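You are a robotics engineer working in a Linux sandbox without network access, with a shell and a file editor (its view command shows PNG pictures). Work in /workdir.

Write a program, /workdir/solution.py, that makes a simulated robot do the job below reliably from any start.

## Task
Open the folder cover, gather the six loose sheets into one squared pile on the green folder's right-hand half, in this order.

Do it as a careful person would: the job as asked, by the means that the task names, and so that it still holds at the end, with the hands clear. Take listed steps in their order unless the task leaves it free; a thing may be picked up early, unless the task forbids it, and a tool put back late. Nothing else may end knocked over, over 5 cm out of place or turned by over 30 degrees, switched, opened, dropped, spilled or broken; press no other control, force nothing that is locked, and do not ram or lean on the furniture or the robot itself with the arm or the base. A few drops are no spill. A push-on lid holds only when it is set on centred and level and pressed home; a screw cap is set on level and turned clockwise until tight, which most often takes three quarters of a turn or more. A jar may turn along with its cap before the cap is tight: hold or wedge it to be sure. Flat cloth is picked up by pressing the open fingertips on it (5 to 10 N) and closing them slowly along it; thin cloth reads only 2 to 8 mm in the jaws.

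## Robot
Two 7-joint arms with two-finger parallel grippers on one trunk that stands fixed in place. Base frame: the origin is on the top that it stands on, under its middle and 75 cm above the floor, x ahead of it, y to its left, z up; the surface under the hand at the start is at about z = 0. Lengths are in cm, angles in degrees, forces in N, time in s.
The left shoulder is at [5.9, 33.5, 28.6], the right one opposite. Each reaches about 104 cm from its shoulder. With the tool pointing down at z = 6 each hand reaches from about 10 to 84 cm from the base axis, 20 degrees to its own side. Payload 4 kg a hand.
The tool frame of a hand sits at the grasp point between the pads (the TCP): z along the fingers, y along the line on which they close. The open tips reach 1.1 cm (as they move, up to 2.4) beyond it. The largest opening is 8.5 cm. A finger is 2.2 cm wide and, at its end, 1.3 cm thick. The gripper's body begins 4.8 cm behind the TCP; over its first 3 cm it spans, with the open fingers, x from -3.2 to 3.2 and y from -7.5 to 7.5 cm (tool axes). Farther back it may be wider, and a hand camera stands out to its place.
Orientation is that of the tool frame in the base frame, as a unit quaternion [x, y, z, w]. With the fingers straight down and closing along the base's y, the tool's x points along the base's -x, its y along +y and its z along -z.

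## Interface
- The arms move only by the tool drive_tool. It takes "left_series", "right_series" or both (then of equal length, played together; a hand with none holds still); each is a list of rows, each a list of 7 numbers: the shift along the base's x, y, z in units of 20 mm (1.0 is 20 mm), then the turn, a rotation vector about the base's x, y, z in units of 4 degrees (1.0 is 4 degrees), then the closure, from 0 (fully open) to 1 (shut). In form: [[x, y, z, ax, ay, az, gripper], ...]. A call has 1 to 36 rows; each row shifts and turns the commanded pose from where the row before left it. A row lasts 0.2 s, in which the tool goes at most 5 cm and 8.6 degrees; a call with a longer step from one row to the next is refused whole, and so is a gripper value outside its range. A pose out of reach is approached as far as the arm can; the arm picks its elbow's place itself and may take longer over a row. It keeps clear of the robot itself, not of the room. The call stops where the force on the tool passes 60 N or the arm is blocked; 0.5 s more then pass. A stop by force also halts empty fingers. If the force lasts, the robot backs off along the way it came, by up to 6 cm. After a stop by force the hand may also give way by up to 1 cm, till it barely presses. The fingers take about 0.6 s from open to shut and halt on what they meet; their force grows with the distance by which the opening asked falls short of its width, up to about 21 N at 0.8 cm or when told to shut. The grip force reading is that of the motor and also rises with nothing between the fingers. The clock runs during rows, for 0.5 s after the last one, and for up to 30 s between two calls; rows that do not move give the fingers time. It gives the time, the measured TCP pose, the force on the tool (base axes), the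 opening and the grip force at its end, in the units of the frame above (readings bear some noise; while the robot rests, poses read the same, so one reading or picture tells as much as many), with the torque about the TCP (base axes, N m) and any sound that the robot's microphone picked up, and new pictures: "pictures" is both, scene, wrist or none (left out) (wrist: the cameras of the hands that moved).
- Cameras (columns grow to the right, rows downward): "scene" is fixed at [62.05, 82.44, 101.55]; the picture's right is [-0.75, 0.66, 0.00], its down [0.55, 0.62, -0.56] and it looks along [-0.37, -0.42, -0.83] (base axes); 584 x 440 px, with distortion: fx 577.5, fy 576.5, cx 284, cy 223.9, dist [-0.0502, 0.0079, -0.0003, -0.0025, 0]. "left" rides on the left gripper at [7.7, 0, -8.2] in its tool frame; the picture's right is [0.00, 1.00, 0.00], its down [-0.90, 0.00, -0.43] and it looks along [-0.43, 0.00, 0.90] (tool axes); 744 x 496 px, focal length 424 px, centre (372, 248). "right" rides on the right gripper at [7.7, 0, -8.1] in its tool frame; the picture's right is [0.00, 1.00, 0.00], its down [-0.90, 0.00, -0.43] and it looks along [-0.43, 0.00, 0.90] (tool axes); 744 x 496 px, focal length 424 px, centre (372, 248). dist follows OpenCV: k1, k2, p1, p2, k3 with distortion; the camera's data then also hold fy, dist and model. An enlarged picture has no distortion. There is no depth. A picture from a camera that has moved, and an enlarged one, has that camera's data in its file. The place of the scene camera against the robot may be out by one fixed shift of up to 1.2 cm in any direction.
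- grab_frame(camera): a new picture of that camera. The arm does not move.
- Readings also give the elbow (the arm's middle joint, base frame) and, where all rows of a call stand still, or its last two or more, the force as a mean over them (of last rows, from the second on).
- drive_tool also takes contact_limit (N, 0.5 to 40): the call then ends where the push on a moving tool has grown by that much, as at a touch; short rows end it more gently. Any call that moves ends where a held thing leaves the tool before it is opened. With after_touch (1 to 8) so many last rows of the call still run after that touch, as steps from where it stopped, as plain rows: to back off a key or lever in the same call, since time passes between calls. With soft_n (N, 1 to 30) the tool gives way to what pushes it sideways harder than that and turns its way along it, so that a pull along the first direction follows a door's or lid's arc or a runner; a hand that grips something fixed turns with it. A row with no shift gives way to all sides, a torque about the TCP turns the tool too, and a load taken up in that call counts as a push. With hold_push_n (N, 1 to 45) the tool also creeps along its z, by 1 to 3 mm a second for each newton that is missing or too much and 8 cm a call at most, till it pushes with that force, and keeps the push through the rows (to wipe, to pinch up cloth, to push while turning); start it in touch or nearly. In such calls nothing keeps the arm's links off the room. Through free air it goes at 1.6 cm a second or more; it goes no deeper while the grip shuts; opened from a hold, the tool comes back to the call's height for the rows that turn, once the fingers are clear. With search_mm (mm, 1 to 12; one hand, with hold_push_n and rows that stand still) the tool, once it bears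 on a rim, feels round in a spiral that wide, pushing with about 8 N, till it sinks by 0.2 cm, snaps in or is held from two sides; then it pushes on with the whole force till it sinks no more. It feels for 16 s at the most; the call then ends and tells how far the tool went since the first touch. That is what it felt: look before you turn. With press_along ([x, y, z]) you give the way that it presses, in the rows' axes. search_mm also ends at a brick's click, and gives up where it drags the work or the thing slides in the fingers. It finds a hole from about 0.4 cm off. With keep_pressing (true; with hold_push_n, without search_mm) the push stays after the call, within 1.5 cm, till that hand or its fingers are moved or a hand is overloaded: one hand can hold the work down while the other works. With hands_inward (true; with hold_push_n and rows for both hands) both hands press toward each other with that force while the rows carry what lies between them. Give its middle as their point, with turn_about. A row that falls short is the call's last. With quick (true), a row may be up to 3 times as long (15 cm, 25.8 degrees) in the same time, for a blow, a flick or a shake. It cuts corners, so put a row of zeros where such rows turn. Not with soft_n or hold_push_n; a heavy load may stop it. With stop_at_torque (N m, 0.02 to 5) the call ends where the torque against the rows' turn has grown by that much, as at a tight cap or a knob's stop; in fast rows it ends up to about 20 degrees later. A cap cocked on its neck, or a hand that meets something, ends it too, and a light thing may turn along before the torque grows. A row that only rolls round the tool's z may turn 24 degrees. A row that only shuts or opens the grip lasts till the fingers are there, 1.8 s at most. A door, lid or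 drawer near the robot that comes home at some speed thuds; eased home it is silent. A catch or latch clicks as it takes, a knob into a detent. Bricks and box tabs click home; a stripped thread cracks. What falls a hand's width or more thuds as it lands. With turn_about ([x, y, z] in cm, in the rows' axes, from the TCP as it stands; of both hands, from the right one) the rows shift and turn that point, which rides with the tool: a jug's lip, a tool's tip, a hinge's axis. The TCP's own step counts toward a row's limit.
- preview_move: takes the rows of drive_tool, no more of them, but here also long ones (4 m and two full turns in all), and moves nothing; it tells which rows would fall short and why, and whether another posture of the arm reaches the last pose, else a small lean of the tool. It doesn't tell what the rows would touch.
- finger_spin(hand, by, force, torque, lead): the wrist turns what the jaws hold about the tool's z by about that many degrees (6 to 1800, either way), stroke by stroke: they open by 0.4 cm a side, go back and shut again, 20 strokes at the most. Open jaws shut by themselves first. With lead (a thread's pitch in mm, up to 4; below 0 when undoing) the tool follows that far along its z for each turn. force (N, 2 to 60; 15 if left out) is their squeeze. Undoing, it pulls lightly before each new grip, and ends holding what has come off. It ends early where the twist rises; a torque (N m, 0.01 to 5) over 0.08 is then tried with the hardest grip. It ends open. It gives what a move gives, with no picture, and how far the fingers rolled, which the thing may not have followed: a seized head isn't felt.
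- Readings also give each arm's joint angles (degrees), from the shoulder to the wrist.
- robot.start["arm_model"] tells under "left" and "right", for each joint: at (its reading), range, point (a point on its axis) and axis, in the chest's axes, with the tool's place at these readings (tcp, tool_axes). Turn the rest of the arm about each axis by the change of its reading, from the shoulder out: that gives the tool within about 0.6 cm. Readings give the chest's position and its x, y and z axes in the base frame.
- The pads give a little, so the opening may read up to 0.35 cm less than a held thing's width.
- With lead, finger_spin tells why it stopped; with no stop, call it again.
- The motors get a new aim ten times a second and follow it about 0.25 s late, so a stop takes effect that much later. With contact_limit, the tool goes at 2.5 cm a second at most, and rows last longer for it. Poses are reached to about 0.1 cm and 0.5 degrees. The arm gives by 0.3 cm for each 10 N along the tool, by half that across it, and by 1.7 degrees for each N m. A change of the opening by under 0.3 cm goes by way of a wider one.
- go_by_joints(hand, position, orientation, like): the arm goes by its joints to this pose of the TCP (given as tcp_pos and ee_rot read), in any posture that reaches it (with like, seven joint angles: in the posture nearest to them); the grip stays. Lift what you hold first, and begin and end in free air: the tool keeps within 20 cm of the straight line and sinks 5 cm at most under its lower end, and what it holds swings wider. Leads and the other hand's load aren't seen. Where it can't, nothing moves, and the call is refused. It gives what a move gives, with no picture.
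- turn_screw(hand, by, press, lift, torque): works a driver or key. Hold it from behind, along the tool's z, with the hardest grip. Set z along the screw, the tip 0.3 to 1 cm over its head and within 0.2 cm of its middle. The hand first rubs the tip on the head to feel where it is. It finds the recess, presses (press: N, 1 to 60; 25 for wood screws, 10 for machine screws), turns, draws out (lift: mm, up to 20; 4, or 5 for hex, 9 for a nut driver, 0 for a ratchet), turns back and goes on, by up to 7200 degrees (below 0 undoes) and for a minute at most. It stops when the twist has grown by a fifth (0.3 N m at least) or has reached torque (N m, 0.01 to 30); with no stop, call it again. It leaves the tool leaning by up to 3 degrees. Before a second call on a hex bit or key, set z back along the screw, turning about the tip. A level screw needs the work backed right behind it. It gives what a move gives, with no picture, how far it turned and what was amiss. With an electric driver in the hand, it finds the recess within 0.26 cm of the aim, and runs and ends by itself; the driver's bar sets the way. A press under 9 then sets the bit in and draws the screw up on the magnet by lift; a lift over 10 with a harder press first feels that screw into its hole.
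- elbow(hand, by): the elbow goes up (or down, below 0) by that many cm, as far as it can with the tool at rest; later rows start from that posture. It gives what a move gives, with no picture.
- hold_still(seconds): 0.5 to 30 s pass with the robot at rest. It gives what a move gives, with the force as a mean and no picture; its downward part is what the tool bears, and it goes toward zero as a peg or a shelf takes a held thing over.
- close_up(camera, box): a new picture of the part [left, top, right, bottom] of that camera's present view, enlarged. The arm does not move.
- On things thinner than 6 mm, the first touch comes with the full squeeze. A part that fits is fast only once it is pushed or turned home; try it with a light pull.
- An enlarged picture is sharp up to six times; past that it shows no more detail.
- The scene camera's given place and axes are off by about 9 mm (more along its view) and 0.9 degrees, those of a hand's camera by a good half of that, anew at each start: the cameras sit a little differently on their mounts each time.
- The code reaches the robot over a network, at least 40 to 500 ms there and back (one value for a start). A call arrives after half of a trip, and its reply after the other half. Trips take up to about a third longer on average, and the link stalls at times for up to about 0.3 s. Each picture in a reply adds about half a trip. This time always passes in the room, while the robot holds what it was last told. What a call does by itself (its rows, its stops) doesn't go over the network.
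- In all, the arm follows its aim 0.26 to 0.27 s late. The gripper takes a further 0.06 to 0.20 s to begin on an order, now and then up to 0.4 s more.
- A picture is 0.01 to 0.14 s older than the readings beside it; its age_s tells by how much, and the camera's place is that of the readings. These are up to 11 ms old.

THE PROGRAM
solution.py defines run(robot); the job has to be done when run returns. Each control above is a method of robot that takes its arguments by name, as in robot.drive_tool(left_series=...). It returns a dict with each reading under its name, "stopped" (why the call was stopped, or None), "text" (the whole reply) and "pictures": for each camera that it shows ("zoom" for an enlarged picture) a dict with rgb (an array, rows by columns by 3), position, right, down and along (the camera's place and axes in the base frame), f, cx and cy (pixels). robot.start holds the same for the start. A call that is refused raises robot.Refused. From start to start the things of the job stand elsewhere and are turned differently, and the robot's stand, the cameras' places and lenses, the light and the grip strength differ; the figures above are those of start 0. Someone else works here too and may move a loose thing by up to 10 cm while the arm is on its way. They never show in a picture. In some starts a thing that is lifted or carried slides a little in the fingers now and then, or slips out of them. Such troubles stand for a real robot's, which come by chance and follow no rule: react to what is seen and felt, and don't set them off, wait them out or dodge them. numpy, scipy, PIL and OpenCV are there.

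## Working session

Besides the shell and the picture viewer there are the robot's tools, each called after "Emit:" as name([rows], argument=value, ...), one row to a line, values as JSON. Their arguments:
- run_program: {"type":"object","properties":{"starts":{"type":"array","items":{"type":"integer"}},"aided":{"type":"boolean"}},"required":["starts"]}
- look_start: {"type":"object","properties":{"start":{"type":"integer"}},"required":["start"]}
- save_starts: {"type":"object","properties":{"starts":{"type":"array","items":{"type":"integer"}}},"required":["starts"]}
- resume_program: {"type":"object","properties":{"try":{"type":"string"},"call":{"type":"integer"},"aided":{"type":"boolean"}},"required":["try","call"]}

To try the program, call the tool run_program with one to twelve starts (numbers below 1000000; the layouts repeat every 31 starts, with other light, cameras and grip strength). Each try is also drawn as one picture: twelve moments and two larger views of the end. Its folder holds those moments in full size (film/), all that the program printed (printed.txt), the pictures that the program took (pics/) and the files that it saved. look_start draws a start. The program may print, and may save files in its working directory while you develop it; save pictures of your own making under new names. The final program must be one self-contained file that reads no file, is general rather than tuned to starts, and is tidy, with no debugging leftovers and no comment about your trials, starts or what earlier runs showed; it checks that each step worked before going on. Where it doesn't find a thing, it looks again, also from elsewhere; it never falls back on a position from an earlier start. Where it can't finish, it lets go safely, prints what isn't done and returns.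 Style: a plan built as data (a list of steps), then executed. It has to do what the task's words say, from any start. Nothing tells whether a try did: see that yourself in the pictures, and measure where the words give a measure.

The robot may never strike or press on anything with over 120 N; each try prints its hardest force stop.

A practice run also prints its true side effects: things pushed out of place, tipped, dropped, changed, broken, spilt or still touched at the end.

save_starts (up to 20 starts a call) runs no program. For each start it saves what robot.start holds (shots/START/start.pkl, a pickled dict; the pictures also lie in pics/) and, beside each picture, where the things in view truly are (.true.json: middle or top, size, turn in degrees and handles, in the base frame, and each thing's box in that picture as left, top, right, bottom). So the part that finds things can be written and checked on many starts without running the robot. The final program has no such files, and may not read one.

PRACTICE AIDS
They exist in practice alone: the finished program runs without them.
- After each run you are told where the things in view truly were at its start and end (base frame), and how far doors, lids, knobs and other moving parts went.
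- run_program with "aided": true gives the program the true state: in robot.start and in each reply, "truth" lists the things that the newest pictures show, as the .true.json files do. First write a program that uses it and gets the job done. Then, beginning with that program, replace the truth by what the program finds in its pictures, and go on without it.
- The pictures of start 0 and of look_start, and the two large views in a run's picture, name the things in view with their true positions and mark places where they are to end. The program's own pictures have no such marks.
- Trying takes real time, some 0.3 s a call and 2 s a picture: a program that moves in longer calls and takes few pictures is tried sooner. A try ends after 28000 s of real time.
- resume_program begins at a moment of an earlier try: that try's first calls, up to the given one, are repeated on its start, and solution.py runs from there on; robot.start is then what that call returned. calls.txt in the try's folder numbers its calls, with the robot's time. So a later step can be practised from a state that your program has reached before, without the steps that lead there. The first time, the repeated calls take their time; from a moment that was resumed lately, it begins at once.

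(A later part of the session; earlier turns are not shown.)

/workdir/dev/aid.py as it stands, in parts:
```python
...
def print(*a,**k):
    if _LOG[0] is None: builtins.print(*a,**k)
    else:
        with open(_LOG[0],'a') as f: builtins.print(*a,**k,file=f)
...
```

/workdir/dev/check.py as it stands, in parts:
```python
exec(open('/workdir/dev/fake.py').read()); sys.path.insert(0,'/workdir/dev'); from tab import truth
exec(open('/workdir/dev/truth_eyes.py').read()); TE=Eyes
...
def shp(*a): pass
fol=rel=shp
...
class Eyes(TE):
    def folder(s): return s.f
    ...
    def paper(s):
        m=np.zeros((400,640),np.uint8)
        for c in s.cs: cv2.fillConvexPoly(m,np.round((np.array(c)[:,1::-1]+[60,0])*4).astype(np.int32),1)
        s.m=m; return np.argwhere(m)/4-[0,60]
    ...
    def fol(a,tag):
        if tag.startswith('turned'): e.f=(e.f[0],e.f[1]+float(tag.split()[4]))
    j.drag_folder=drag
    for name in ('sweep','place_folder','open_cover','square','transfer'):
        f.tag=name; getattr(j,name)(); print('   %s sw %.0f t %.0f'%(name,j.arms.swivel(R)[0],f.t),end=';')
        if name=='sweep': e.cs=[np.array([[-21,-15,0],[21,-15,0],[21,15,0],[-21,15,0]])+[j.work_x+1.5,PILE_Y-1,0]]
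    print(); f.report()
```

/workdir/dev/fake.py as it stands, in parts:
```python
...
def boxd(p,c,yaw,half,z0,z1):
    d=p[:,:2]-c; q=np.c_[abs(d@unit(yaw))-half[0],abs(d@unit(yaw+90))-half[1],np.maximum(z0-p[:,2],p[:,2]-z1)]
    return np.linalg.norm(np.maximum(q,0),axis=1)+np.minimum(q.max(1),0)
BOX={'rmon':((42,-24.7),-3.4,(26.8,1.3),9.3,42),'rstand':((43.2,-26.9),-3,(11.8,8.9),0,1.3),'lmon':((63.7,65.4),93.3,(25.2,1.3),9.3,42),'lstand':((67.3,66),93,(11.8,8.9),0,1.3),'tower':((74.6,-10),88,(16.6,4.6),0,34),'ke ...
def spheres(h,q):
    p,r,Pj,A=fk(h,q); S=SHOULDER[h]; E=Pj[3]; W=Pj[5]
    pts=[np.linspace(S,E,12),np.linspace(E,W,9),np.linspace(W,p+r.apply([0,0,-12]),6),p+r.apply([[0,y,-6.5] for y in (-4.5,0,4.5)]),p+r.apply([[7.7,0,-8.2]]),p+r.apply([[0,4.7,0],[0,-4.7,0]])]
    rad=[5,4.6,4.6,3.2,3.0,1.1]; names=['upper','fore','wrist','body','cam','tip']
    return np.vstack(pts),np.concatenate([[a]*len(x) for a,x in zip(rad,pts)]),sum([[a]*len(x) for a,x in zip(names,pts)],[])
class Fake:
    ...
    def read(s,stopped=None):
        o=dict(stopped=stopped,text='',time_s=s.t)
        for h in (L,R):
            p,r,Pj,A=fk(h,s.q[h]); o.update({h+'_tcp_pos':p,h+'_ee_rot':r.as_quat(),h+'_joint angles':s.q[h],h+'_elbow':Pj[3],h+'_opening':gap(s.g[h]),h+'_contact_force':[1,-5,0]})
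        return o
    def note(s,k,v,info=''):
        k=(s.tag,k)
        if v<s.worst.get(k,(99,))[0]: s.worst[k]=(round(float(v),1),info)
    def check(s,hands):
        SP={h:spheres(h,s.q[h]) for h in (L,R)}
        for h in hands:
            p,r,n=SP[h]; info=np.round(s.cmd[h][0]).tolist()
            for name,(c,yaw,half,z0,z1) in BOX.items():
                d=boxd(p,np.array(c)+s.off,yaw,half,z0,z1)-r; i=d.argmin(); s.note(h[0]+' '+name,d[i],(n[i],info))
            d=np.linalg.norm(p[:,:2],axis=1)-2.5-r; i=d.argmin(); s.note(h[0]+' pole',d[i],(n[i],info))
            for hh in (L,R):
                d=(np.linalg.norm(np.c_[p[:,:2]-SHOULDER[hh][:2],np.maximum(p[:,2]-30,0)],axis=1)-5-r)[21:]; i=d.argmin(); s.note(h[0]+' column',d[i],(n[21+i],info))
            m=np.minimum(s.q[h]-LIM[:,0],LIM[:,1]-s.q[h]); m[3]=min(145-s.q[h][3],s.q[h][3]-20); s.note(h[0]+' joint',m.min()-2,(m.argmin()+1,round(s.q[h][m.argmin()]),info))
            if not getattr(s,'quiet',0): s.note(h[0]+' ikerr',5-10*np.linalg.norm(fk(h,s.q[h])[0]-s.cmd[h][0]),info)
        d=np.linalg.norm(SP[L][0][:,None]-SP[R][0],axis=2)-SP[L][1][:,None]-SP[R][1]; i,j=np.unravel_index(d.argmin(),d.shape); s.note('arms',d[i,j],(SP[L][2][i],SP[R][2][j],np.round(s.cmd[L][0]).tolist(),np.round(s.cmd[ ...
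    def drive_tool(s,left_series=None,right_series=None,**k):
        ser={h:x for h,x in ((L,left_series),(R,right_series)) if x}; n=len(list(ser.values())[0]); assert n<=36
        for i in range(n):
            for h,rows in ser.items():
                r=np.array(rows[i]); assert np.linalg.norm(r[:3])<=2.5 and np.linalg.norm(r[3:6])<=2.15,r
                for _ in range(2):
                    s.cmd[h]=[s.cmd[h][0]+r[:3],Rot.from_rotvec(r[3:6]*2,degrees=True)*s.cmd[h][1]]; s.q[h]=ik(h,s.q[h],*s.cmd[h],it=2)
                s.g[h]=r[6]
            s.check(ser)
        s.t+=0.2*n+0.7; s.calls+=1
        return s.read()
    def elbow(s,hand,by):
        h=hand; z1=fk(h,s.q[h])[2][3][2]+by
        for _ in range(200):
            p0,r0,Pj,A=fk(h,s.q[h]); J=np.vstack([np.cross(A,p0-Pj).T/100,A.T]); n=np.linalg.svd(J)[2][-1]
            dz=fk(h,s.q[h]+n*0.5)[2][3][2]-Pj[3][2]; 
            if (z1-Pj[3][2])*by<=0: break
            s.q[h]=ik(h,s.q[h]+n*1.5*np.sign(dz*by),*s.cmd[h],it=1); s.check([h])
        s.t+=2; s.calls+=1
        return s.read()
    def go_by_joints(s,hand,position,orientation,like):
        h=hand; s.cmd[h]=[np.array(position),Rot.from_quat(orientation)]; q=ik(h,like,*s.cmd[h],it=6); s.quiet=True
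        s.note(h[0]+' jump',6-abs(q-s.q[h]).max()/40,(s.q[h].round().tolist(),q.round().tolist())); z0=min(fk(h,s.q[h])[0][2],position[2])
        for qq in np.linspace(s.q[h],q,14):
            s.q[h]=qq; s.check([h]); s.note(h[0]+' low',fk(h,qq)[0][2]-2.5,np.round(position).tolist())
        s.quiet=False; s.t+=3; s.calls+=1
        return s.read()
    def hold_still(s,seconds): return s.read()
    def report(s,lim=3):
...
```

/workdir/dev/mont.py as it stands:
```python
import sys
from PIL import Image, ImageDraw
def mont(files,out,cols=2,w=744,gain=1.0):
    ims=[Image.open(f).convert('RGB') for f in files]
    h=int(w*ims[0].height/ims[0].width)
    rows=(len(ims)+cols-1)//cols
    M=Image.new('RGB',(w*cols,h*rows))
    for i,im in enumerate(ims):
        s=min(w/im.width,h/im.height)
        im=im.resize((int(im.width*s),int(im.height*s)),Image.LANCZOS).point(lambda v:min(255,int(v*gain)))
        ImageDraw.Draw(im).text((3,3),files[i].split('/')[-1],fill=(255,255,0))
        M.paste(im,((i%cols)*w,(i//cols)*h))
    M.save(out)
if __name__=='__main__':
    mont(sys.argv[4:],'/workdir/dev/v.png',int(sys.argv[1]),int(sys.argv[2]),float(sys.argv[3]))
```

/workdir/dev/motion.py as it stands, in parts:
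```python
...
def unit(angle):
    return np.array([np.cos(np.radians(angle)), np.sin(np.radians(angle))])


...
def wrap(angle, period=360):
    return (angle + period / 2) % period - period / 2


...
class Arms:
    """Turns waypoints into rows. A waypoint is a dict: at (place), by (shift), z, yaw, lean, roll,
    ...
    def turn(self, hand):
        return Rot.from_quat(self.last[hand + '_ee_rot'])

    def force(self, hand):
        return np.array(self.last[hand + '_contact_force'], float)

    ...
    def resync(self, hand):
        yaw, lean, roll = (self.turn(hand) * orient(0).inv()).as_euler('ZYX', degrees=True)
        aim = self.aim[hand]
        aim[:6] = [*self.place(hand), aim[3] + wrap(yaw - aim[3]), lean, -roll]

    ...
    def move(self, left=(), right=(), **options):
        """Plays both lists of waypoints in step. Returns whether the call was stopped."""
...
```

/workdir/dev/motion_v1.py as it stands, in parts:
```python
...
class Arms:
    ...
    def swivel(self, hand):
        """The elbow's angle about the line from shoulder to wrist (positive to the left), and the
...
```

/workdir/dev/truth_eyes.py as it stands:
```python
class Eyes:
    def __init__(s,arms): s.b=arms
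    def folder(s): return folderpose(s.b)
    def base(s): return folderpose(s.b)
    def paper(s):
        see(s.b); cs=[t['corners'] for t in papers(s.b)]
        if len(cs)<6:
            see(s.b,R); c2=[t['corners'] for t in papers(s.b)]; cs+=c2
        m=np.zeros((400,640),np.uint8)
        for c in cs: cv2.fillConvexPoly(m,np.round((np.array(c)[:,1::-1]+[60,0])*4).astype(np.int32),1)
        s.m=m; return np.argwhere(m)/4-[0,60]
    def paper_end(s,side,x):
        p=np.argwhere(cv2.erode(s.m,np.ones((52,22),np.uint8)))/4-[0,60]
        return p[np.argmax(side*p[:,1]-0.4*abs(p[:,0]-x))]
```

```bash
cd /workdir; cat > dev/work.py <<'E'
SHEET = np.array([29.7, 21.0])
FOLDER = np.array([30.8, 24.5])     # along the spine, across it
FOLDER_YAW = -80.0                  # from spine to free edge, once the folder is in its place
HOVER = 9.0
UPRIGHT = dict(lean=0, roll=0)
SIDES = ((L, 1), (R, -1))
P = dict(force=12, over=0.1, lean=2, slow=1, turn=8, rate=0.9, arch=14.4)


class Job:
    def __init__(self, robot):
        self.arms = Arms(robot)
        self.eyes = Eyes(self.arms)
        self.pile_spot = self.base_spot = None

    # ---- small moves
    def rise(self, z=HOVER):
        low = {hand: [dict(z=z)] for hand in (L, R) if self.arms.aim[hand][2] < z - 0.3}
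        if low:
            self.arms.move(**low)

    def park(self):
        self.rise()
        self.arms.travel(R, dict(at=[24, 0, 24], yaw=-120, **UPRIGHT))

    def land(self, spots, grip=0.0, surface=0.0, force=4, lean=0):
        """Sets the fingertips of each hand down at its (place, yaw) and lets them bear on the surface."""
        z = tip(grip) + surface
        for hand, (place, yaw) in spots.items():
            self.arms.travel(hand, dict(at=[*place, HOVER], yaw=yaw, grip=grip, roll=0, lean=lean * (1 if hand == L else -1)))
        self.arms.move(**{hand: [dict(z=z + 0.8), dict(z=z + 0.25, rows=2)] for hand in spots})
        self.slide(force, **{hand: [dict(rows=5)] for hand in spots})

    def slide(self, force, **ways):
        self.arms.move(**ways, hold_push_n=force, press_along=DOWN)

    # ---- making room
    def sweep(self):
        points = self.eyes.paper()
        middle = (points.min(0) + points.max(0)) / 2
        self.pile_spot = np.array([np.clip(middle[0] - 8, 32, 36), np.clip(middle[1] - 7, 3, 11)])
        self.base_spot = self.pile_spot + [0, 33]
        ends = {hand: self.eyes.paper_end(side, middle[0]) for hand, side in SIDES}
        goal = self.pile_spot + [0, -0.5]
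        self.land({hand: (ends[hand], -90) for hand in ends}, surface=0.1)
        shift = {hand: np.array([goal[0] - middle[0], goal[1] + side * 9 - ends[hand][1]]) for hand, side in SIDES}
        rows = int(max(np.linalg.norm(s) for s in shift.values()) / 1.2) + 2
        self.slide(3, **{hand: [dict(by=shift[hand], rows=rows)] for hand in shift})
        self.park()
        shp(self.arms, 'swept')

    def steer_folder(self, centre, goal, by, via):
        """Slides the folder to the goal. On the way the hand stirs it round: a sliding thing is easily turned."""
        out = centre - SHOULDER[L][:2]
        offset = out / np.linalg.norm(out) * np.clip(26.5 - np.linalg.norm(out), 0, 9)
        if np.linalg.norm(offset) > 1:
            by = 0
        yaw = -150 - by / 2
        self.land({L: (centre + offset, yaw)}, surface=0.45, force=P['turn'])
        way = []
        if abs(by) > 8:
            way.append(dict(at=via, rows=int(np.linalg.norm(via - centre) / 1.5) + 2))
            count = int(abs(by) / P['rate'] / 2) + 1
            way += [dict(at=via + [1.5, 3.5] * unit(45 * i), yaw=yaw + by * i / count) for i in range(count + 1)]
            centre = via
        way.append(dict(at=goal + offset, yaw=yaw + by, rows=int(np.linalg.norm(goal - centre) / 1.5) + 3))
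        self.slide(P['turn'], left=way)
        self.rise()
        fol(self.arms, 'steered by %.0f' % by)

    def place_folder(self):
        via = np.array([self.base_spot[0], max(46, self.eyes.paper()[:, 1].max() + 24.5)])
        for _ in range(6):
            centre, yaw = self.eyes.folder()
            by = wrap(FOLDER_YAW - yaw)
            if np.linalg.norm(self.base_spot - centre) < 1.5 and abs(by) < 3:
                return
            self.steer_folder(centre, self.base_spot, by, via)

    # ---- the cover
    def open_cover(self, tilt=10):
        arms = self.arms
        centre, yaw = self.eyes.folder()
        out, along = unit(yaw), unit(yaw + 90)
        hinge = centre - out * FOLDER[1] / 2
        grip, near, far = 0.5, -7, 10

        def arc(offset, radius, angle):
            return np.array([*(hinge + along * offset + out * radius * unit(angle)[0]), 0.3 + radius * unit(angle)[1]])

        def lifter(point, tilt, **more):
            return toe(point, yaw, tilt, grip, 1, **more)

        def receiver(radius, angle, grip):
            return dict(at=arc(far, radius, angle), yaw=yaw - 90, grip=grip, roll=np.interp(angle, [70, 90, 150], [20, 0, -32]))

        edge = hinge + out * 25.8 + along * near
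        self.land({L: (hinge - out * 2.3 + along * (near + 4), yaw)}, force=5)
        arms.travel(R, lifter([*edge, HOVER - 2], tilt))
        arms.one(L, [dict(rows=2)], hold_push_n=5, keep_pressing=True)
        hinge = hinge - out * 1.2
        arms.one(R, [lifter([*edge, 0.8], tilt), lifter([*edge, 0.3], tilt, rows=2)])
        self.slide(2, right=[dict(rows=5), dict(by=-out * 3.0, rows=14), dict(rows=2)])
        fol(arms, 'in')
        arms.one(R, [dict(by=[*(-out * 0.1), 1.0], rows=6), dict(rows=2)])
        fol(arms, 'up')
        if arms.force(R)[:2] @ out < 1.5:
            arms.resync(L)
            arms.move([dict(by=[*-out, 6])], [dict(by=[*(out * 2), 5]), dict(roll=0)])
            self.park()
            return False
        point = arms.place(R) + arms.turn(R).apply([0, gap(grip) / 2, tip(grip)])
        arms.one(R, [lifter(point + [*(-out * 0.2), 0.5], 35, rows=6), lifter(arc(near, 23, 5), 45, rows=6),
                     lifter(arc(near, 22.5, 15), 45, rows=3)])
        arms.resync(L)
        arms.one(L, [dict(by=[*-out, 3]), dict(at=[*(hinge - out * 6 + along * far), 20]),
                     dict(at=[*(hinge - out * 2 + along * far), 34], yaw=yaw - 90, grip=0.3)])
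        arms.one(R, [lifter(arc(near, 22.2, angle), 45) for angle in range(20, 71, 5)])
        arms.one(L, [receiver(31, 70, 0.3), receiver(23.5, 70, 0.3), receiver(23.5, 70, 0.55), dict(rows=2)])
        arms.one(R, [dict(by=[*(out * 3.5), 3.5]), dict(by=[*(out * 15), 0], roll=15)])
        arms.one(L, [receiver(23.5, angle, 0.55) for angle in range(75, 156, 5)]
                 + [toe(arc(far, 22.8, angle), yaw + 180, 32, 0.55, -1) for angle in (163, 168, 172, 175, 177, 178.5)])
        arms.one(L, [dict(by=-out * 2.3, rows=6), dict(by=[0, 0, 6], roll=-10), dict(z=15, roll=0)])
        self.park()
        fol(arms, 'open')
        return True

    # ---- squaring
    def fences(self, centre, axis, half, grip=0.0):
        self.land({hand: (centre + side * unit(axis) * (half + 1.1), axis + 180) for hand, side in SIDES},
                  grip=grip, force=6, lean=P['lean'])

    def close_in(self, centre, axis, half, force=None):
        travel = max(np.linalg.norm(self.arms.place(hand)[:2] - centre - side * unit(axis) * (half + 1.1)) for hand, side in SIDES)
        self.slide(force or P['force'], **{hand: [dict(), dict(at=centre + side * unit(axis) * (half + 1.1), rows=int(travel / 0.5) + 2), dict(rows=2)]
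                                  for hand, side in SIDES})

    def spread(self, centre, axis, half):
        """Opens the fingers of both fences along a circle: this turns each sheet square to them."""
        grips = np.linspace(0.6, 0, 11)
        reach = np.sqrt((half - P['over']) ** 2 + 5.07 ** 2 - np.array([gap(g) / 2 + 0.8 for g in grips]) ** 2)
        self.close_in(centre, axis, reach[0])
        self.slide(P['force'], **{hand: [dict(at=centre + side * unit(axis) * (r + 1.1), by=[0, 0, tip(g) - tip(before)], grip=g, rows=P['slow'])
                                         for before, g, r in zip(grips, grips[1:], reach[1:])] + [dict(rows=2)]
                                  for hand, side in SIDES})

    def let_go(self, axis, by=1.0):
        self.slide(4, **{hand: [dict(by=side * unit(axis) * by, rows=4)] for hand, side in SIDES})
        self.rise()

    def square(self):
        points = self.eyes.paper()
        low, high = points.min(0), points.max(0)
        centre, half = (low + high) / 2, (high - low) / 2
        self.fences(centre, 90, half[1] + 1.2, 0.6)
        centre = np.array([centre[0], self.pile_spot[1]])
        self.spread(centre, 90, 10.5); shp(self.arms, 'spread 90')
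        self.let_go(90)
        points = self.eyes.paper()
        low, high = points.min(0), points.max(0)
        self.fences((low + high) / 2, 0, (high - low)[0] / 2 + 1.2)
        centre = self.pile_spot
        self.close_in(centre, 0, 16, 6); shp(self.arms, 'x plain')
        self.let_go(0)
        for axis, size, start in ((0, 14.85, 17.2), (90, 10.5, 14.5)):
            self.fences(centre, axis, start, 0.6)
            self.spread(centre, axis, size); shp(self.arms, 'spread %d' % axis)
            self.let_go(axis)
        for axis, size in ((0, 14.85), (90, 10.5)):
            self.fences(centre, axis, size + 2.5)
            self.close_in(centre, axis, size - P['over']); shp(self.arms, 'plain %d' % axis)
            self.let_go(axis)
        shp(self.arms, 'free')
        self.pile = centre

    # ---- onto the folder
    def transfer(self):
        arms = self.arms
        centre, yaw = self.eyes.base()
        out, along = unit(yaw), unit(yaw + 90)
        corner = centre + out * FOLDER[1] / 2 - along * FOLDER[0] / 2
        entry = corner + [SHEET[0] / 2 - 4, -SHEET[1] / 2]
        self.fences(self.pile, 0, 16.5)
        self.close_in(self.pile, 0, P['arch']); rel(arms, 'arched')
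        for shift, tag in ((-1.5, 'near'), (3.5, 'entered')):
            self.close_in(entry + [0, shift], 0, P['arch'], 5); rel(arms, tag)
        self.let_go(0, 1.4); rel(arms, 'flat')
        self.land({L: (centre - out * 16.5 + along * 3, yaw)}, surface=0.1, force=8)
        pile, angle = entry + [0, 3.5], 0

        def spot(c, a):
            return c - unit(a) * 4 - unit(a + 90) * 7.5
        arms.one(L, [dict(rows=2)], hold_push_n=8, keep_pressing=True)
        self.land({R: (spot(pile, angle), angle - 90)}, surface=0.4)
        rows = int(np.linalg.norm(centre - pile) / 0.8) + 2
        self.slide(3, right=[dict(), dict(at=spot(centre, yaw + 90), yaw=yaw, rows=rows), dict()])
        arms.resync(L)
        self.rise(); rel(arms, 'dragged')
        self.park(); rel(arms, 'end')
E
python - <<'E'
s=open('/workdir/dev/check.py').read()
i=s.index("    d0,t0="); j=s.index("    for name in")
s=s[:i]+"""    d0=j.steer_folder
    def steer(c,goal,by,via):
        d0(c,goal,by,via); e.f=(goal,e.f[1]+(by if np.linalg.norm(c-SHOULDER[L][:2])>25.5 else 0))
    j.steer_folder=steer
"""+s[j:]
s=s.replace("print('   %s sw %.0f t %.0f'%(name,j.arms.swivel(R)[0],f.t),end=';')","print('   %s t %.0f'%(name,f.t),end=';')").replace("[j.work_x+1.5,PILE_Y-1,0]","[*j.pile_spot,0]")
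open('/workdir/dev/check.py','w').write(s)
E
(python dev/check.py 0 28 > /tmp/c1.txt 2>&1 & python dev/check.py 1 9 > /tmp/c2.txt 2>&1; wait); cat /tmp/c1.txt /tmp/c2.txt
```

```text
start 0 (0, 0)
   sweep t 21;   place_folder t 50;   open_cover t 99;   square t 208;   transfer t 259;
   ('sweep', 'r rmon') (-2.0, ('upper', [44.0, -11.0, 9.0]))
   ('sweep', 'r pole') (-1.5, ('upper', [35.0, -3.0, 9.0]))
   ('place_folder', 'l jump') (0.8, ([38.0, 25.0, 9.0, 124.0, -7.0, 32.0, -114.0], [-60.0, 23.0, 0.0, 127.0, 0.0, 30.0, 93.0]))
   ('open_cover', 'arms') (2.3, ('wrist', 'cam', [44.0, 47.0, 22.0], [28.0, 42.0, 26.0]))
   ('open_cover', 'r rmon') (-5.5, ('upper', [30.0, 30.0, 9.0]))
   ('square', 'l jump') (2.3, ([-63.0, 43.0, -15.0, 74.0, 12.0, 64.0, 36.0], [19.0, 22.0, -0.0, 129.0, 4.0, 29.0, -112.0]))
   ('square', 'l tower') (1.6, ('cam', [59.0, 6.0, 9.0]))
   ('square', 'l keyb') (2.3, ('cam', [58.0, 7.0, 1.0]))
   ('square', 'r jump') (1.7, ([85.0, 44.0, 64.0, 113.0, -47.0, 55.0, 93.0], [80.0, 30.0, 0.0, 113.0, -3.0, 38.0, -77.0]))
   ('square', 'r rmon') (0.0, ('upper', [18.0, 7.0, 1.0]))
   ('square', 'r pole') (2.7, ('upper', [35.0, -6.0, 9.0]))
   ('transfer', 'r jump') (2.2, ([82.0, 42.0, 58.0, 113.0, -43.0, 52.0, 89.0], [80.0, 32.0, 11.0, 110.0, -12.0, 40.0, -61.0]))
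   ('transfer', 'r rmon') (0.7, ('upper', [33.0, 32.0, 9.0]))
   ('transfer', 'r pole') (2.6, ('upper', [16.0, 18.0, 5.0]))
   time 259 calls 118
start 28 (-5, -20)
   sweep t 21;   place_folder t 55;   open_cover t 104;   square t 213;   transfer t 264;
   ('sweep', 'arms') (-3.7, ('fore', 'body', [38.0, 19.0, 9.0], [38.0, -31.0, 9.0]))
   ('sweep', 'r jump') (0.5, ([79.0, 31.0, 52.0, 66.0, 156.0, -94.0, -33.0], [56.0, 59.0, 93.0, 128.0, -64.0, 73.0, 159.0]))
   ('sweep', 'r rmon') (-2.3, ('tip', [38.0, -31.0, 9.0]))
   ('sweep', 'r lmon') (1.6, ('tip', [38.0, -31.0, 9.0]))
   ('sweep', 'r tower') (-3.5, ('cam', [38.0, -31.0, 9.0]))
   ('sweep', 'r pole') (-3.4, ('upper', [32.0, -7.0, 9.0]))
   ('place_folder', 'l joint') (2.6, (np.int64(4), 140, [32.0, 38.0, 2.0]))
   ('place_folder', 'arms') (-1.2, ('wrist', 'cam', [32.0, 38.0, 9.0], [24.0, 0.0, 24.0]))
   ('open_cover', 'l joint') (2.6, (np.int64(4), 140, [27.0, 50.0, 1.0]))
   ('open_cover', 'arms') (2.3, ('wrist', 'cam', [41.0, 43.0, 22.0], [24.0, 39.0, 26.0]))
   ('square', 'l jump') (2.0, ([-63.0, 37.0, -12.0, 86.0, 8.0, 58.0, 39.0], [28.0, 21.0, -0.0, 132.0, 4.0, 28.0, -121.0]))
   ('square', 'l lmon') (1.8, ('cam', [32.0, 20.0, 9.0]))
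   ('square', 'l keyb') (2.3, ('cam', [53.0, 3.0, 1.0]))
   ('square', 'r jump') (1.6, ([85.0, 38.0, 61.0, 122.0, -44.0, 48.0, 94.0], [84.0, 27.0, 0.0, 120.0, -4.0, 34.0, -81.0]))
   ('square', 'r pole') (2.5, ('wrist', [9.0, 3.0, 1.0]))
   ('transfer', 'l lmon') (0.9, ('cam', [32.0, 53.0, 9.0]))
   ('transfer', 'r jump') (2.1, ([82.0, 35.0, 55.0, 122.0, -40.0, 45.0, 89.0], [81.0, 27.0, 8.0, 118.0, -10.0, 35.0, -66.0]))
   ('transfer', 'r pole') (2.1, ('upper', [13.0, 14.0, 1.0]))
   time 264 calls 119
start 1 (5, 5)
   sweep t 22;   place_folder t 45;   open_cover t 93;   square t 202;   transfer t 254;
   ('sweep', 'r rmon') (1.5, ('upper', [48.0, -6.0, 9.0]))
   ('sweep', 'r pole') (-1.6, ('upper', [36.0, 1.0, 9.0]))
   ('place_folder', 'l jump') (1.5, ([30.0, 24.0, 8.0, 126.0, -6.0, 31.0, -107.0], [-61.0, 26.0, 0.0, 122.0, 0.0, 32.0, 72.0]))
   ('open_cover', 'l joint') (-8.9, (np.int64(4), 13, [39.0, 83.0, 4.0]))
   ('open_cover', 'arms') (2.3, ('wrist', 'cam', [45.0, 51.0, 22.0], [28.0, 47.0, 26.0]))
   ('open_cover', 'r rmon') (-1.6, ('upper', [31.0, 33.0, 5.0]))
   ('square', 'l jump') (2.4, ([-64.0, 48.0, -17.0, 63.0, 13.0, 70.0, 38.0], [11.0, 22.0, -0.0, 130.0, 4.0, 29.0, -104.0]))
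   ('square', 'r jump') (2.0, ([84.0, 46.0, 59.0, 106.0, -45.0, 57.0, 84.0], [80.0, 34.0, 0.0, 104.0, -3.0, 42.0, -78.0]))
   ('transfer', 'arms') (0.2, ('upper', 'fore', [51.0, 22.0, 9.0], [17.0, 22.0, 9.0]))
   ('transfer', 'r jump') (2.4, ([82.0, 44.0, 55.0, 106.0, -42.0, 55.0, 82.0], [79.0, 36.0, 10.0, 101.0, -11.0, 45.0, -63.0]))
   ('transfer', 'r rmon') (0.7, ('upper', [33.0, 36.0, 2.0]))
   ('transfer', 'r pole') (2.8, ('upper', [17.0, 22.0, 9.0]))
   ('transfer', 'r joint') (-43.3, (np.int64(4), -21, [33.0, 36.0, 2.0]))
   ('transfer', 'r ikerr') (-14.6, [33.0, 36.0, 2.0])
   time 254 calls 117
start 9 (0, -20)
   sweep t 21;   place_folder t 54;   open_cover t 103;   square t 212;   transfer t 263;
   ('sweep', 'arms') (1.3, ('wrist', 'cam', [35.0, 12.0, 9.0], [24.0, 0.0, 24.0]))
   ('sweep', 'r pole') (-0.4, ('upper', [24.0, 0.0, 24.0]))
   ('place_folder', 'l joint') (2.9, (np.int64(4), 140, [31.0, 41.0, 2.0]))
   ('place_folder', 'arms') (1.3, ('wrist', 'cam', [32.0, 41.0, 9.0], [24.0, 0.0, 24.0]))
   ('open_cover', 'arms') (2.3, ('wrist', 'cam', [44.0, 43.0, 22.0], [28.0, 39.0, 26.0]))
   ('square', 'l jump') (2.2, ([-61.0, 39.0, -14.0, 81.0, 10.0, 61.0, 35.0], [25.0, 23.0, -0.0, 127.0, 3.0, 31.0, -118.0]))
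   ('square', 'l keyb') (2.3, ('cam', [58.0, 3.0, 1.0]))
   ('square', 'r jump') (1.5, ([85.0, 47.0, 71.0, 118.0, -52.0, 58.0, 103.0], [79.0, 27.0, 0.0, 119.0, -3.0, 34.0, -76.0]))
   ('square', 'r pole') (2.3, ('upper', [12.0, 3.0, 9.0]))
   ('transfer', 'l lmon') (2.9, ('cam', [35.0, 53.0, 9.0]))
   ('transfer', 'r jump') (2.1, ([82.0, 42.0, 64.0, 118.0, -47.0, 53.0, 98.0], [79.0, 28.0, 12.0, 117.0, -13.0, 37.0, -58.0]))
   ('transfer', 'r pole') (2.9, ('upper', [16.0, 14.0, 1.0]))
   time 263 calls 119
```

```bash
cd /workdir; python - <<'E'
import pickle,numpy as np
for s in range(31):
    d=pickle.load(open(f'shots/{s}/start.pkl','rb')); p=d['pictures']['scene']
    def pr(P):
        v=np.array(P)-p['position']; z=v@p['along']; return (int(p['cx']+p['f']*(v@p['right'])/z),int(p['cy']+p['f']*(v@p['down'])/z))
    print(s,np.round(d['left_tcp_pos']).astype(int),np.round(d['left_joint angles']).astype(int),np.round(d['right_tcp_pos']).astype(int),np.round(d['right_joint angles']).astype(int),pr([0,0,0]),pr([0,0,50]))
E
```

```text
0 [33 43 47] [ -16   -2    5   79    0  104 -159] [37  5 39] [ 52  25   3  60  -1  95 131] (251, 110) (237, -98)
1 [17 66 42] [ -66    5    7   81   -1   94 -107] [37  7 35] [ 55  27   5  62  -2  90 129] (75, 296) (-32, 109)
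2 [33 50 39] [ -29    0    3   91    0   88 -148] [37  3 40] [ 49  23   0  59   0  97 132] (274, 164) (272, -24)
3 [32 33 42] [ 81 -21  53  94  17  99 153] [38  1 35] [ 48  21   2  73  -1  87 134] (282, 103) (281, -108)
4 [36 46 44] [   4    2   28   80   -1   98 -156] [37  4 40] [ 50  25   1  57   0  98 130] (537, 241) (676, 50)
5 [17 66 38] [ -62    5   11   89   -1   86 -107] [37  5 45] [ 50  27   0  45   0 108 130] (170, 165) (130, 4)
6 [31 34 43] [ 78 -22  51  93  17 101 154] [38  0 35] [ 48  20   2  73  -1  87 134] (173, 205) (118, 34)
7 [33 43 47] [ -19   -2    2   79    0  103 -160] [45  8 35] [ 46  38   0  44   0  98 134] (219, 109) (200, -69)
8 [25 28 47] [ 67 -20  29  89  10 109 144] [38  3 41] [ 49  24   1  57   0  99 132] (275, 153) (273, -23)
9 [30 45 47] [ -31   -4   -4   81    0  104 -153] [37  6 35] [ 52  26   2  65  -1  89 129] (496, 264) (627, 54)
10 [31 45 41] [ -69   -6  -37   91   -4   93 -149] [37  5 35] [ 51  25   0  65   0  89 129] (436, 216) (509, -7)
11 [17 66 42] [ -50    5   25   82   -2   94 -105] [37  5 48] [ 51  31   2  32  -1 117 130] (123, 246) (46, 68)
12 [30 46 43] [ -48   -6  -17   89   -2   97 -149] [38  1 45] [ 47  23   0  51   0 106 133] (338, 151) (349, -10)
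13 [39 49 38] [  -3    7   28   86   -3   88 -149] [38  2 35] [ 48  22   0  70   0  88 132] (173, 231) (111, 86)
14 [17 66 38] [ -51    5   24   89   -2   87 -105] [38  0 47] [ 47  23   1  48   0 109 134] (112, 216) (30, 50)
15 [40 48 40] [   9    9   41   82   -6   92 -149] [37  5 35] [ 52  25   2  66  -1  89 130] (304, 174) (312, -32)
16 [35 52 38] [ -17    4   19   90   -1   87 -144] [37  7 35] [ 53  27   1  62   0  90 128] (159, 196) (99, 25)
17 [35 52 39] [ -15    5   20   86   -2   90 -145] [37  5 44] [ 52  26   3  47  -2 107 131] (528, 254) (628, 59)
18 [40 48 41] [  -4    8   25   81   -3   92 -151] [37  7 35] [ 53  27   1  62   0  90 128] (469, 188) (560, 24)
19 [30 34 43] [ -76  -16  -49   91  -12  100 -153] [37  6 35] [ 51  26   0  65   0  90 129] (491, 253) (625, 87)
20 [ 6 68 39] [-82   4   8  86  -1  90 -89] [37  7 35] [ 55  27   5  63  -2  90 129] (231, 100) (215, -79)
21 [25 28 47] [ 71 -20  32  89  11 108 142] [46  3 38] [ 42  33   0  48   0  99 138] (434, 112) (503, -79)
22 [38 50 43] [  -8    6   22   79   -2   96 -150] [46  1 40] [ 40  31  -1  48   0 101 139] (531, 246) (604, 40)
23 [17 66 43] [ -34    5   42   79   -4   97 -104] [37  3 41] [ 49  24   0  58   0  98 131] (309, 141) (315, -35)
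24 [30 45 46] [ -32   -5   -4   83    0  102 -152] [37  3 41] [ 49  24   1  58   0  99 132] (159, 163) (114, 8)
25 [17 66 42] [ -58    5   16   81   -1   95 -106] [38  0 45] [ 46  21   0  54   0 104 134] (121, 283) (65, 140)
26 [32 44 48] [ -22   -3    0   78    0  105 -158] [37  5 35] [ 51  24   2  67  -1  89 131] (294, 151) (298, -47)
27 [33 44 43] [ -33   -3  -11   87   -1   96 -157] [38  1 44] [ 47  23   0  52   0 105 133] (174, 196) (127, 25)
28 [42 46 40] [  11   11   40   79   -7   92 -152] [37  6 35] [ 79  31  52  66 156 -94 -33] (193, 204) (151, 5)
29 [37 50 40] [  -4    6   29   84   -3   90 -147] [38  1 45] [ 50  22   5  52  -2 105 134] (508, 241) (577, 86)
30 [30 45 46] [ -42   -5  -13   82   -1  103 -151] [37  5 47] [ 50  28   1  38  -1 113 130] (267, 133) (262, -4)
```

```bash
cd /workdir; python dev/mont.py 3 500 1.3 shots/{9,17,22,13,11,28}/pics/000_scene.png
```

```text
(no output)
```

View /workdir/dev/v.png

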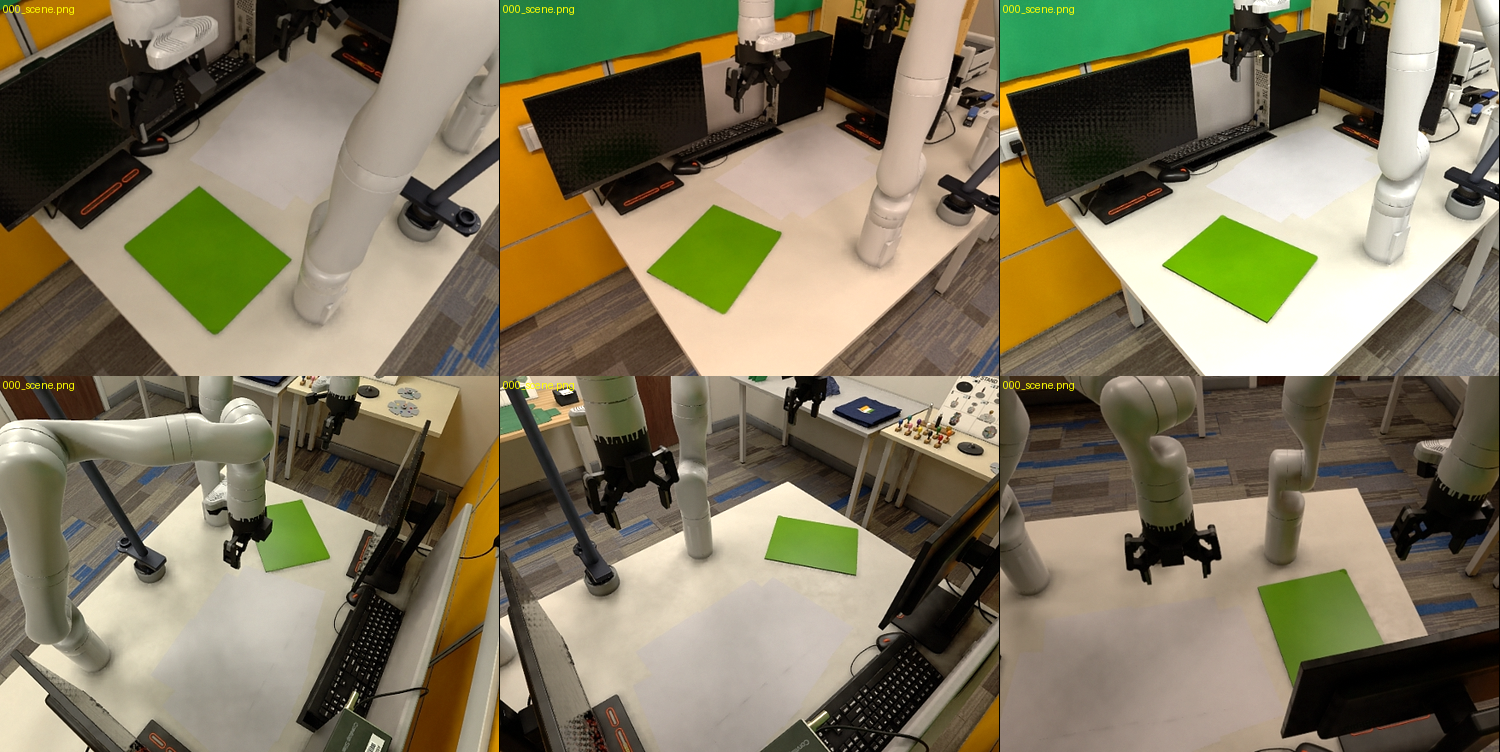

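```bash
cd /workdir; python - <<'E'
s=open('/workdir/dev/fake.py').read()
s=s.replace("-2.5-r; i=d.argmin(); s.note(h[0]+' pole'","-1.8-r; i=d.argmin(); s.note(h[0]+' pole'").replace("rad=[5,4.6","rad=[4.6,4.4")
s=s.replace("        s.t+=0.2*n+0.7; s.calls+=1","        s.t+=0.2*n+0.7; s.calls+=1\n        if R in ser: s.trace('drive')")
s=s.replace("        s.quiet=False; s.t+=3","        if h==R: s.trace('joints')\n        s.quiet=False; s.t+=3")
s=s.replace("        s.t+=2; s.calls+=1","        s.trace('elbow'); s.t+=2; s.calls+=1")
s=s.replace("    def hold_still(","""    def trace(s,w):
        import os
        if s.tag in os.environ.get('TR',''):
            p,r,n=SP=spheres(R,s.q[R]); c,yaw,half,z0,z1=BOX['rmon']; d=(boxd(p,np.array(c)+s.off,yaw,half,z0,z1)-r).min()
            print('     ',s.tag,w,s.cmd[R][0].round(),s.q[R].round(),'mon %.1f pole %.1f'%(d,(np.linalg.norm(p[:,:2],axis=1)-1.8-r).min()))
    def hold_still(""")
open('/workdir/dev/fake.py','w').write(s)
E
TR=sweep,open_cover,transfer python dev/check.py 0 | grep -v "^   (" 
```

```text
start 0 (0, 0)
      sweep joints [ 44. -11.   9.] [ 76.  64.  87. 108. -66.  80. 120.] mon 1.3 pole 8.5
      sweep drive [ 43. -11.   9.] [ 76.  64.  87. 108. -66.  80. 120.] mon 1.3 pole 8.5
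      sweep drive [ 43. -11.   1.] [ 74.  71.  80. 111. -76.  74. 123.] mon 1.0 pole 9.4
      sweep drive [ 43. -11.   1.] [ 74.  71.  80. 111. -76.  74. 123.] mon 1.0 pole 9.4
      sweep drive [35. -3.  1.] [ 90.  71.  80. 113. -76.  74. 110.] mon 4.4 pole 0.5
      sweep drive [35. -3.  9.] [ 92.  64.  88. 111. -66.  79. 106.] mon 4.7 pole -0.4
      sweep joints [24.  0. 24.] [ 78.  13.  21. 105.  -5.  63.   5.] mon 5.2 pole 13.9
      sweep drive [24.  0. 24.] [ 78.  13.  21. 105.  -5.  63.   5.] mon 5.2 pole 13.9
   sweep t 21;   place_folder t 50;      open_cover joints [30. 27. 10.] [ 80.  53.  32.  69. -37.  60. -33.] mon 2.5 pole 5.7
      open_cover drive [30. 27. 10.] [ 80.  53.  32.  69. -37.  60. -33.] mon 2.5 pole 5.7
      open_cover drive [30. 27.  3.] [ 79.  58.  30.  71. -40.  52. -30.] mon 2.3 pole 6.2
      open_cover drive [30. 30.  3.] [ 80.  61.  31.  64. -40.  56. -34.] mon 2.5 pole 5.8
      open_cover drive [30. 30.  4.] [ 80.  61.  31.  64. -39.  57. -34.] mon 2.5 pole 5.8
      open_cover drive [30. 30.  9.] [ 48.  49. -13.  95. -83.  21.  32.] mon -5.1 pole 20.5
      open_cover drive [27. 44. 24.] [ 71.  48.  12.  62. -52.  42. -25.] mon 0.4 pole 10.6
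      open_cover drive [31. 26. 28.] [ 75.  39.  26.  60. -28.  74. -40.] mon 1.5 pole 8.8
      open_cover joints [24.  0. 24.] [ 78.  13.  21. 105.  -5.  63.   5.] mon 5.2 pole 13.9
      open_cover drive [24.  0. 24.] [ 78.  13.  21. 105.  -5.  63.   5.] mon 5.2 pole 13.9
   open_cover t 99;   square t 208;      transfer joints [18.  7.  9.] [ 80.  32.  11. 110. -12.  40. -61.] mon 3.0 pole 8.1
      transfer drive [18.  7.  9.] [ 80.  32.  11. 110. -12.  40. -61.] mon 3.0 pole 8.1
      transfer drive [18.  7.  1.] [ 77.  41.   8. 113. -15.  28. -58.] mon 1.9 pole 7.6
      transfer drive [18.  7.  1.] [ 77.  41.   8. 113. -15.  28. -58.] mon 1.9 pole 7.6
      transfer drive [20.  7.  1.] [ 75.  41.   8. 111. -15.  29. -56.] mon 1.3 pole 8.8
      transfer drive [18. 13.  1.] [ 80.  45.   9. 101. -15.  36. -62.] mon 2.6 pole 5.6
      transfer drive [18. 18.  1.] [ 82.  49.  10.  90. -14.  42. -64.] mon 2.9 pole 4.7
      transfer drive [16. 18.  1.] [ 84.  49.  10.  91. -15.  42. -66.] mon 3.2 pole 3.8
      transfer drive [16. 18.  9.] [ 85.  42.  12.  88. -13.  52. -68.] mon 3.5 pole 4.1
      transfer joints [29. 10.  9.] [ 81.  41.  30.  96. -25.  51.  50.] mon 2.6 pole 6.0
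      transfer drive [29. 10.  9.] [ 81.  41.  30.  96. -25.  51.  50.] mon 2.6 pole 6.0
      transfer drive [29. 10.  2.] [ 78.  48.  26.  98. -30.  41.  53.] mon 2.1 pole 6.8
      transfer drive [29. 10.  2.] [ 78.  48.  26.  98. -30.  41.  53.] mon 2.1 pole 6.8
      transfer drive [33. 32.  2.] [ 75.  72.  27.  37. -27.  75.  42.] mon 1.4 pole 8.6
      transfer drive [33. 32.  9.] [ 74.  68.  28.  33. -26.  83.  41.] mon 1.1 pole 9.0
      transfer joints [24.  0. 24.] [ 78.  13.  21. 105.  -5.  63.   5.] mon 5.2 pole 13.9
      transfer drive [24.  0. 24.] [ 78.  13.  21. 105.  -5.  63.   5.] mon 5.2 pole 13.9
   transfer t 259;
   time 259 calls 118
```

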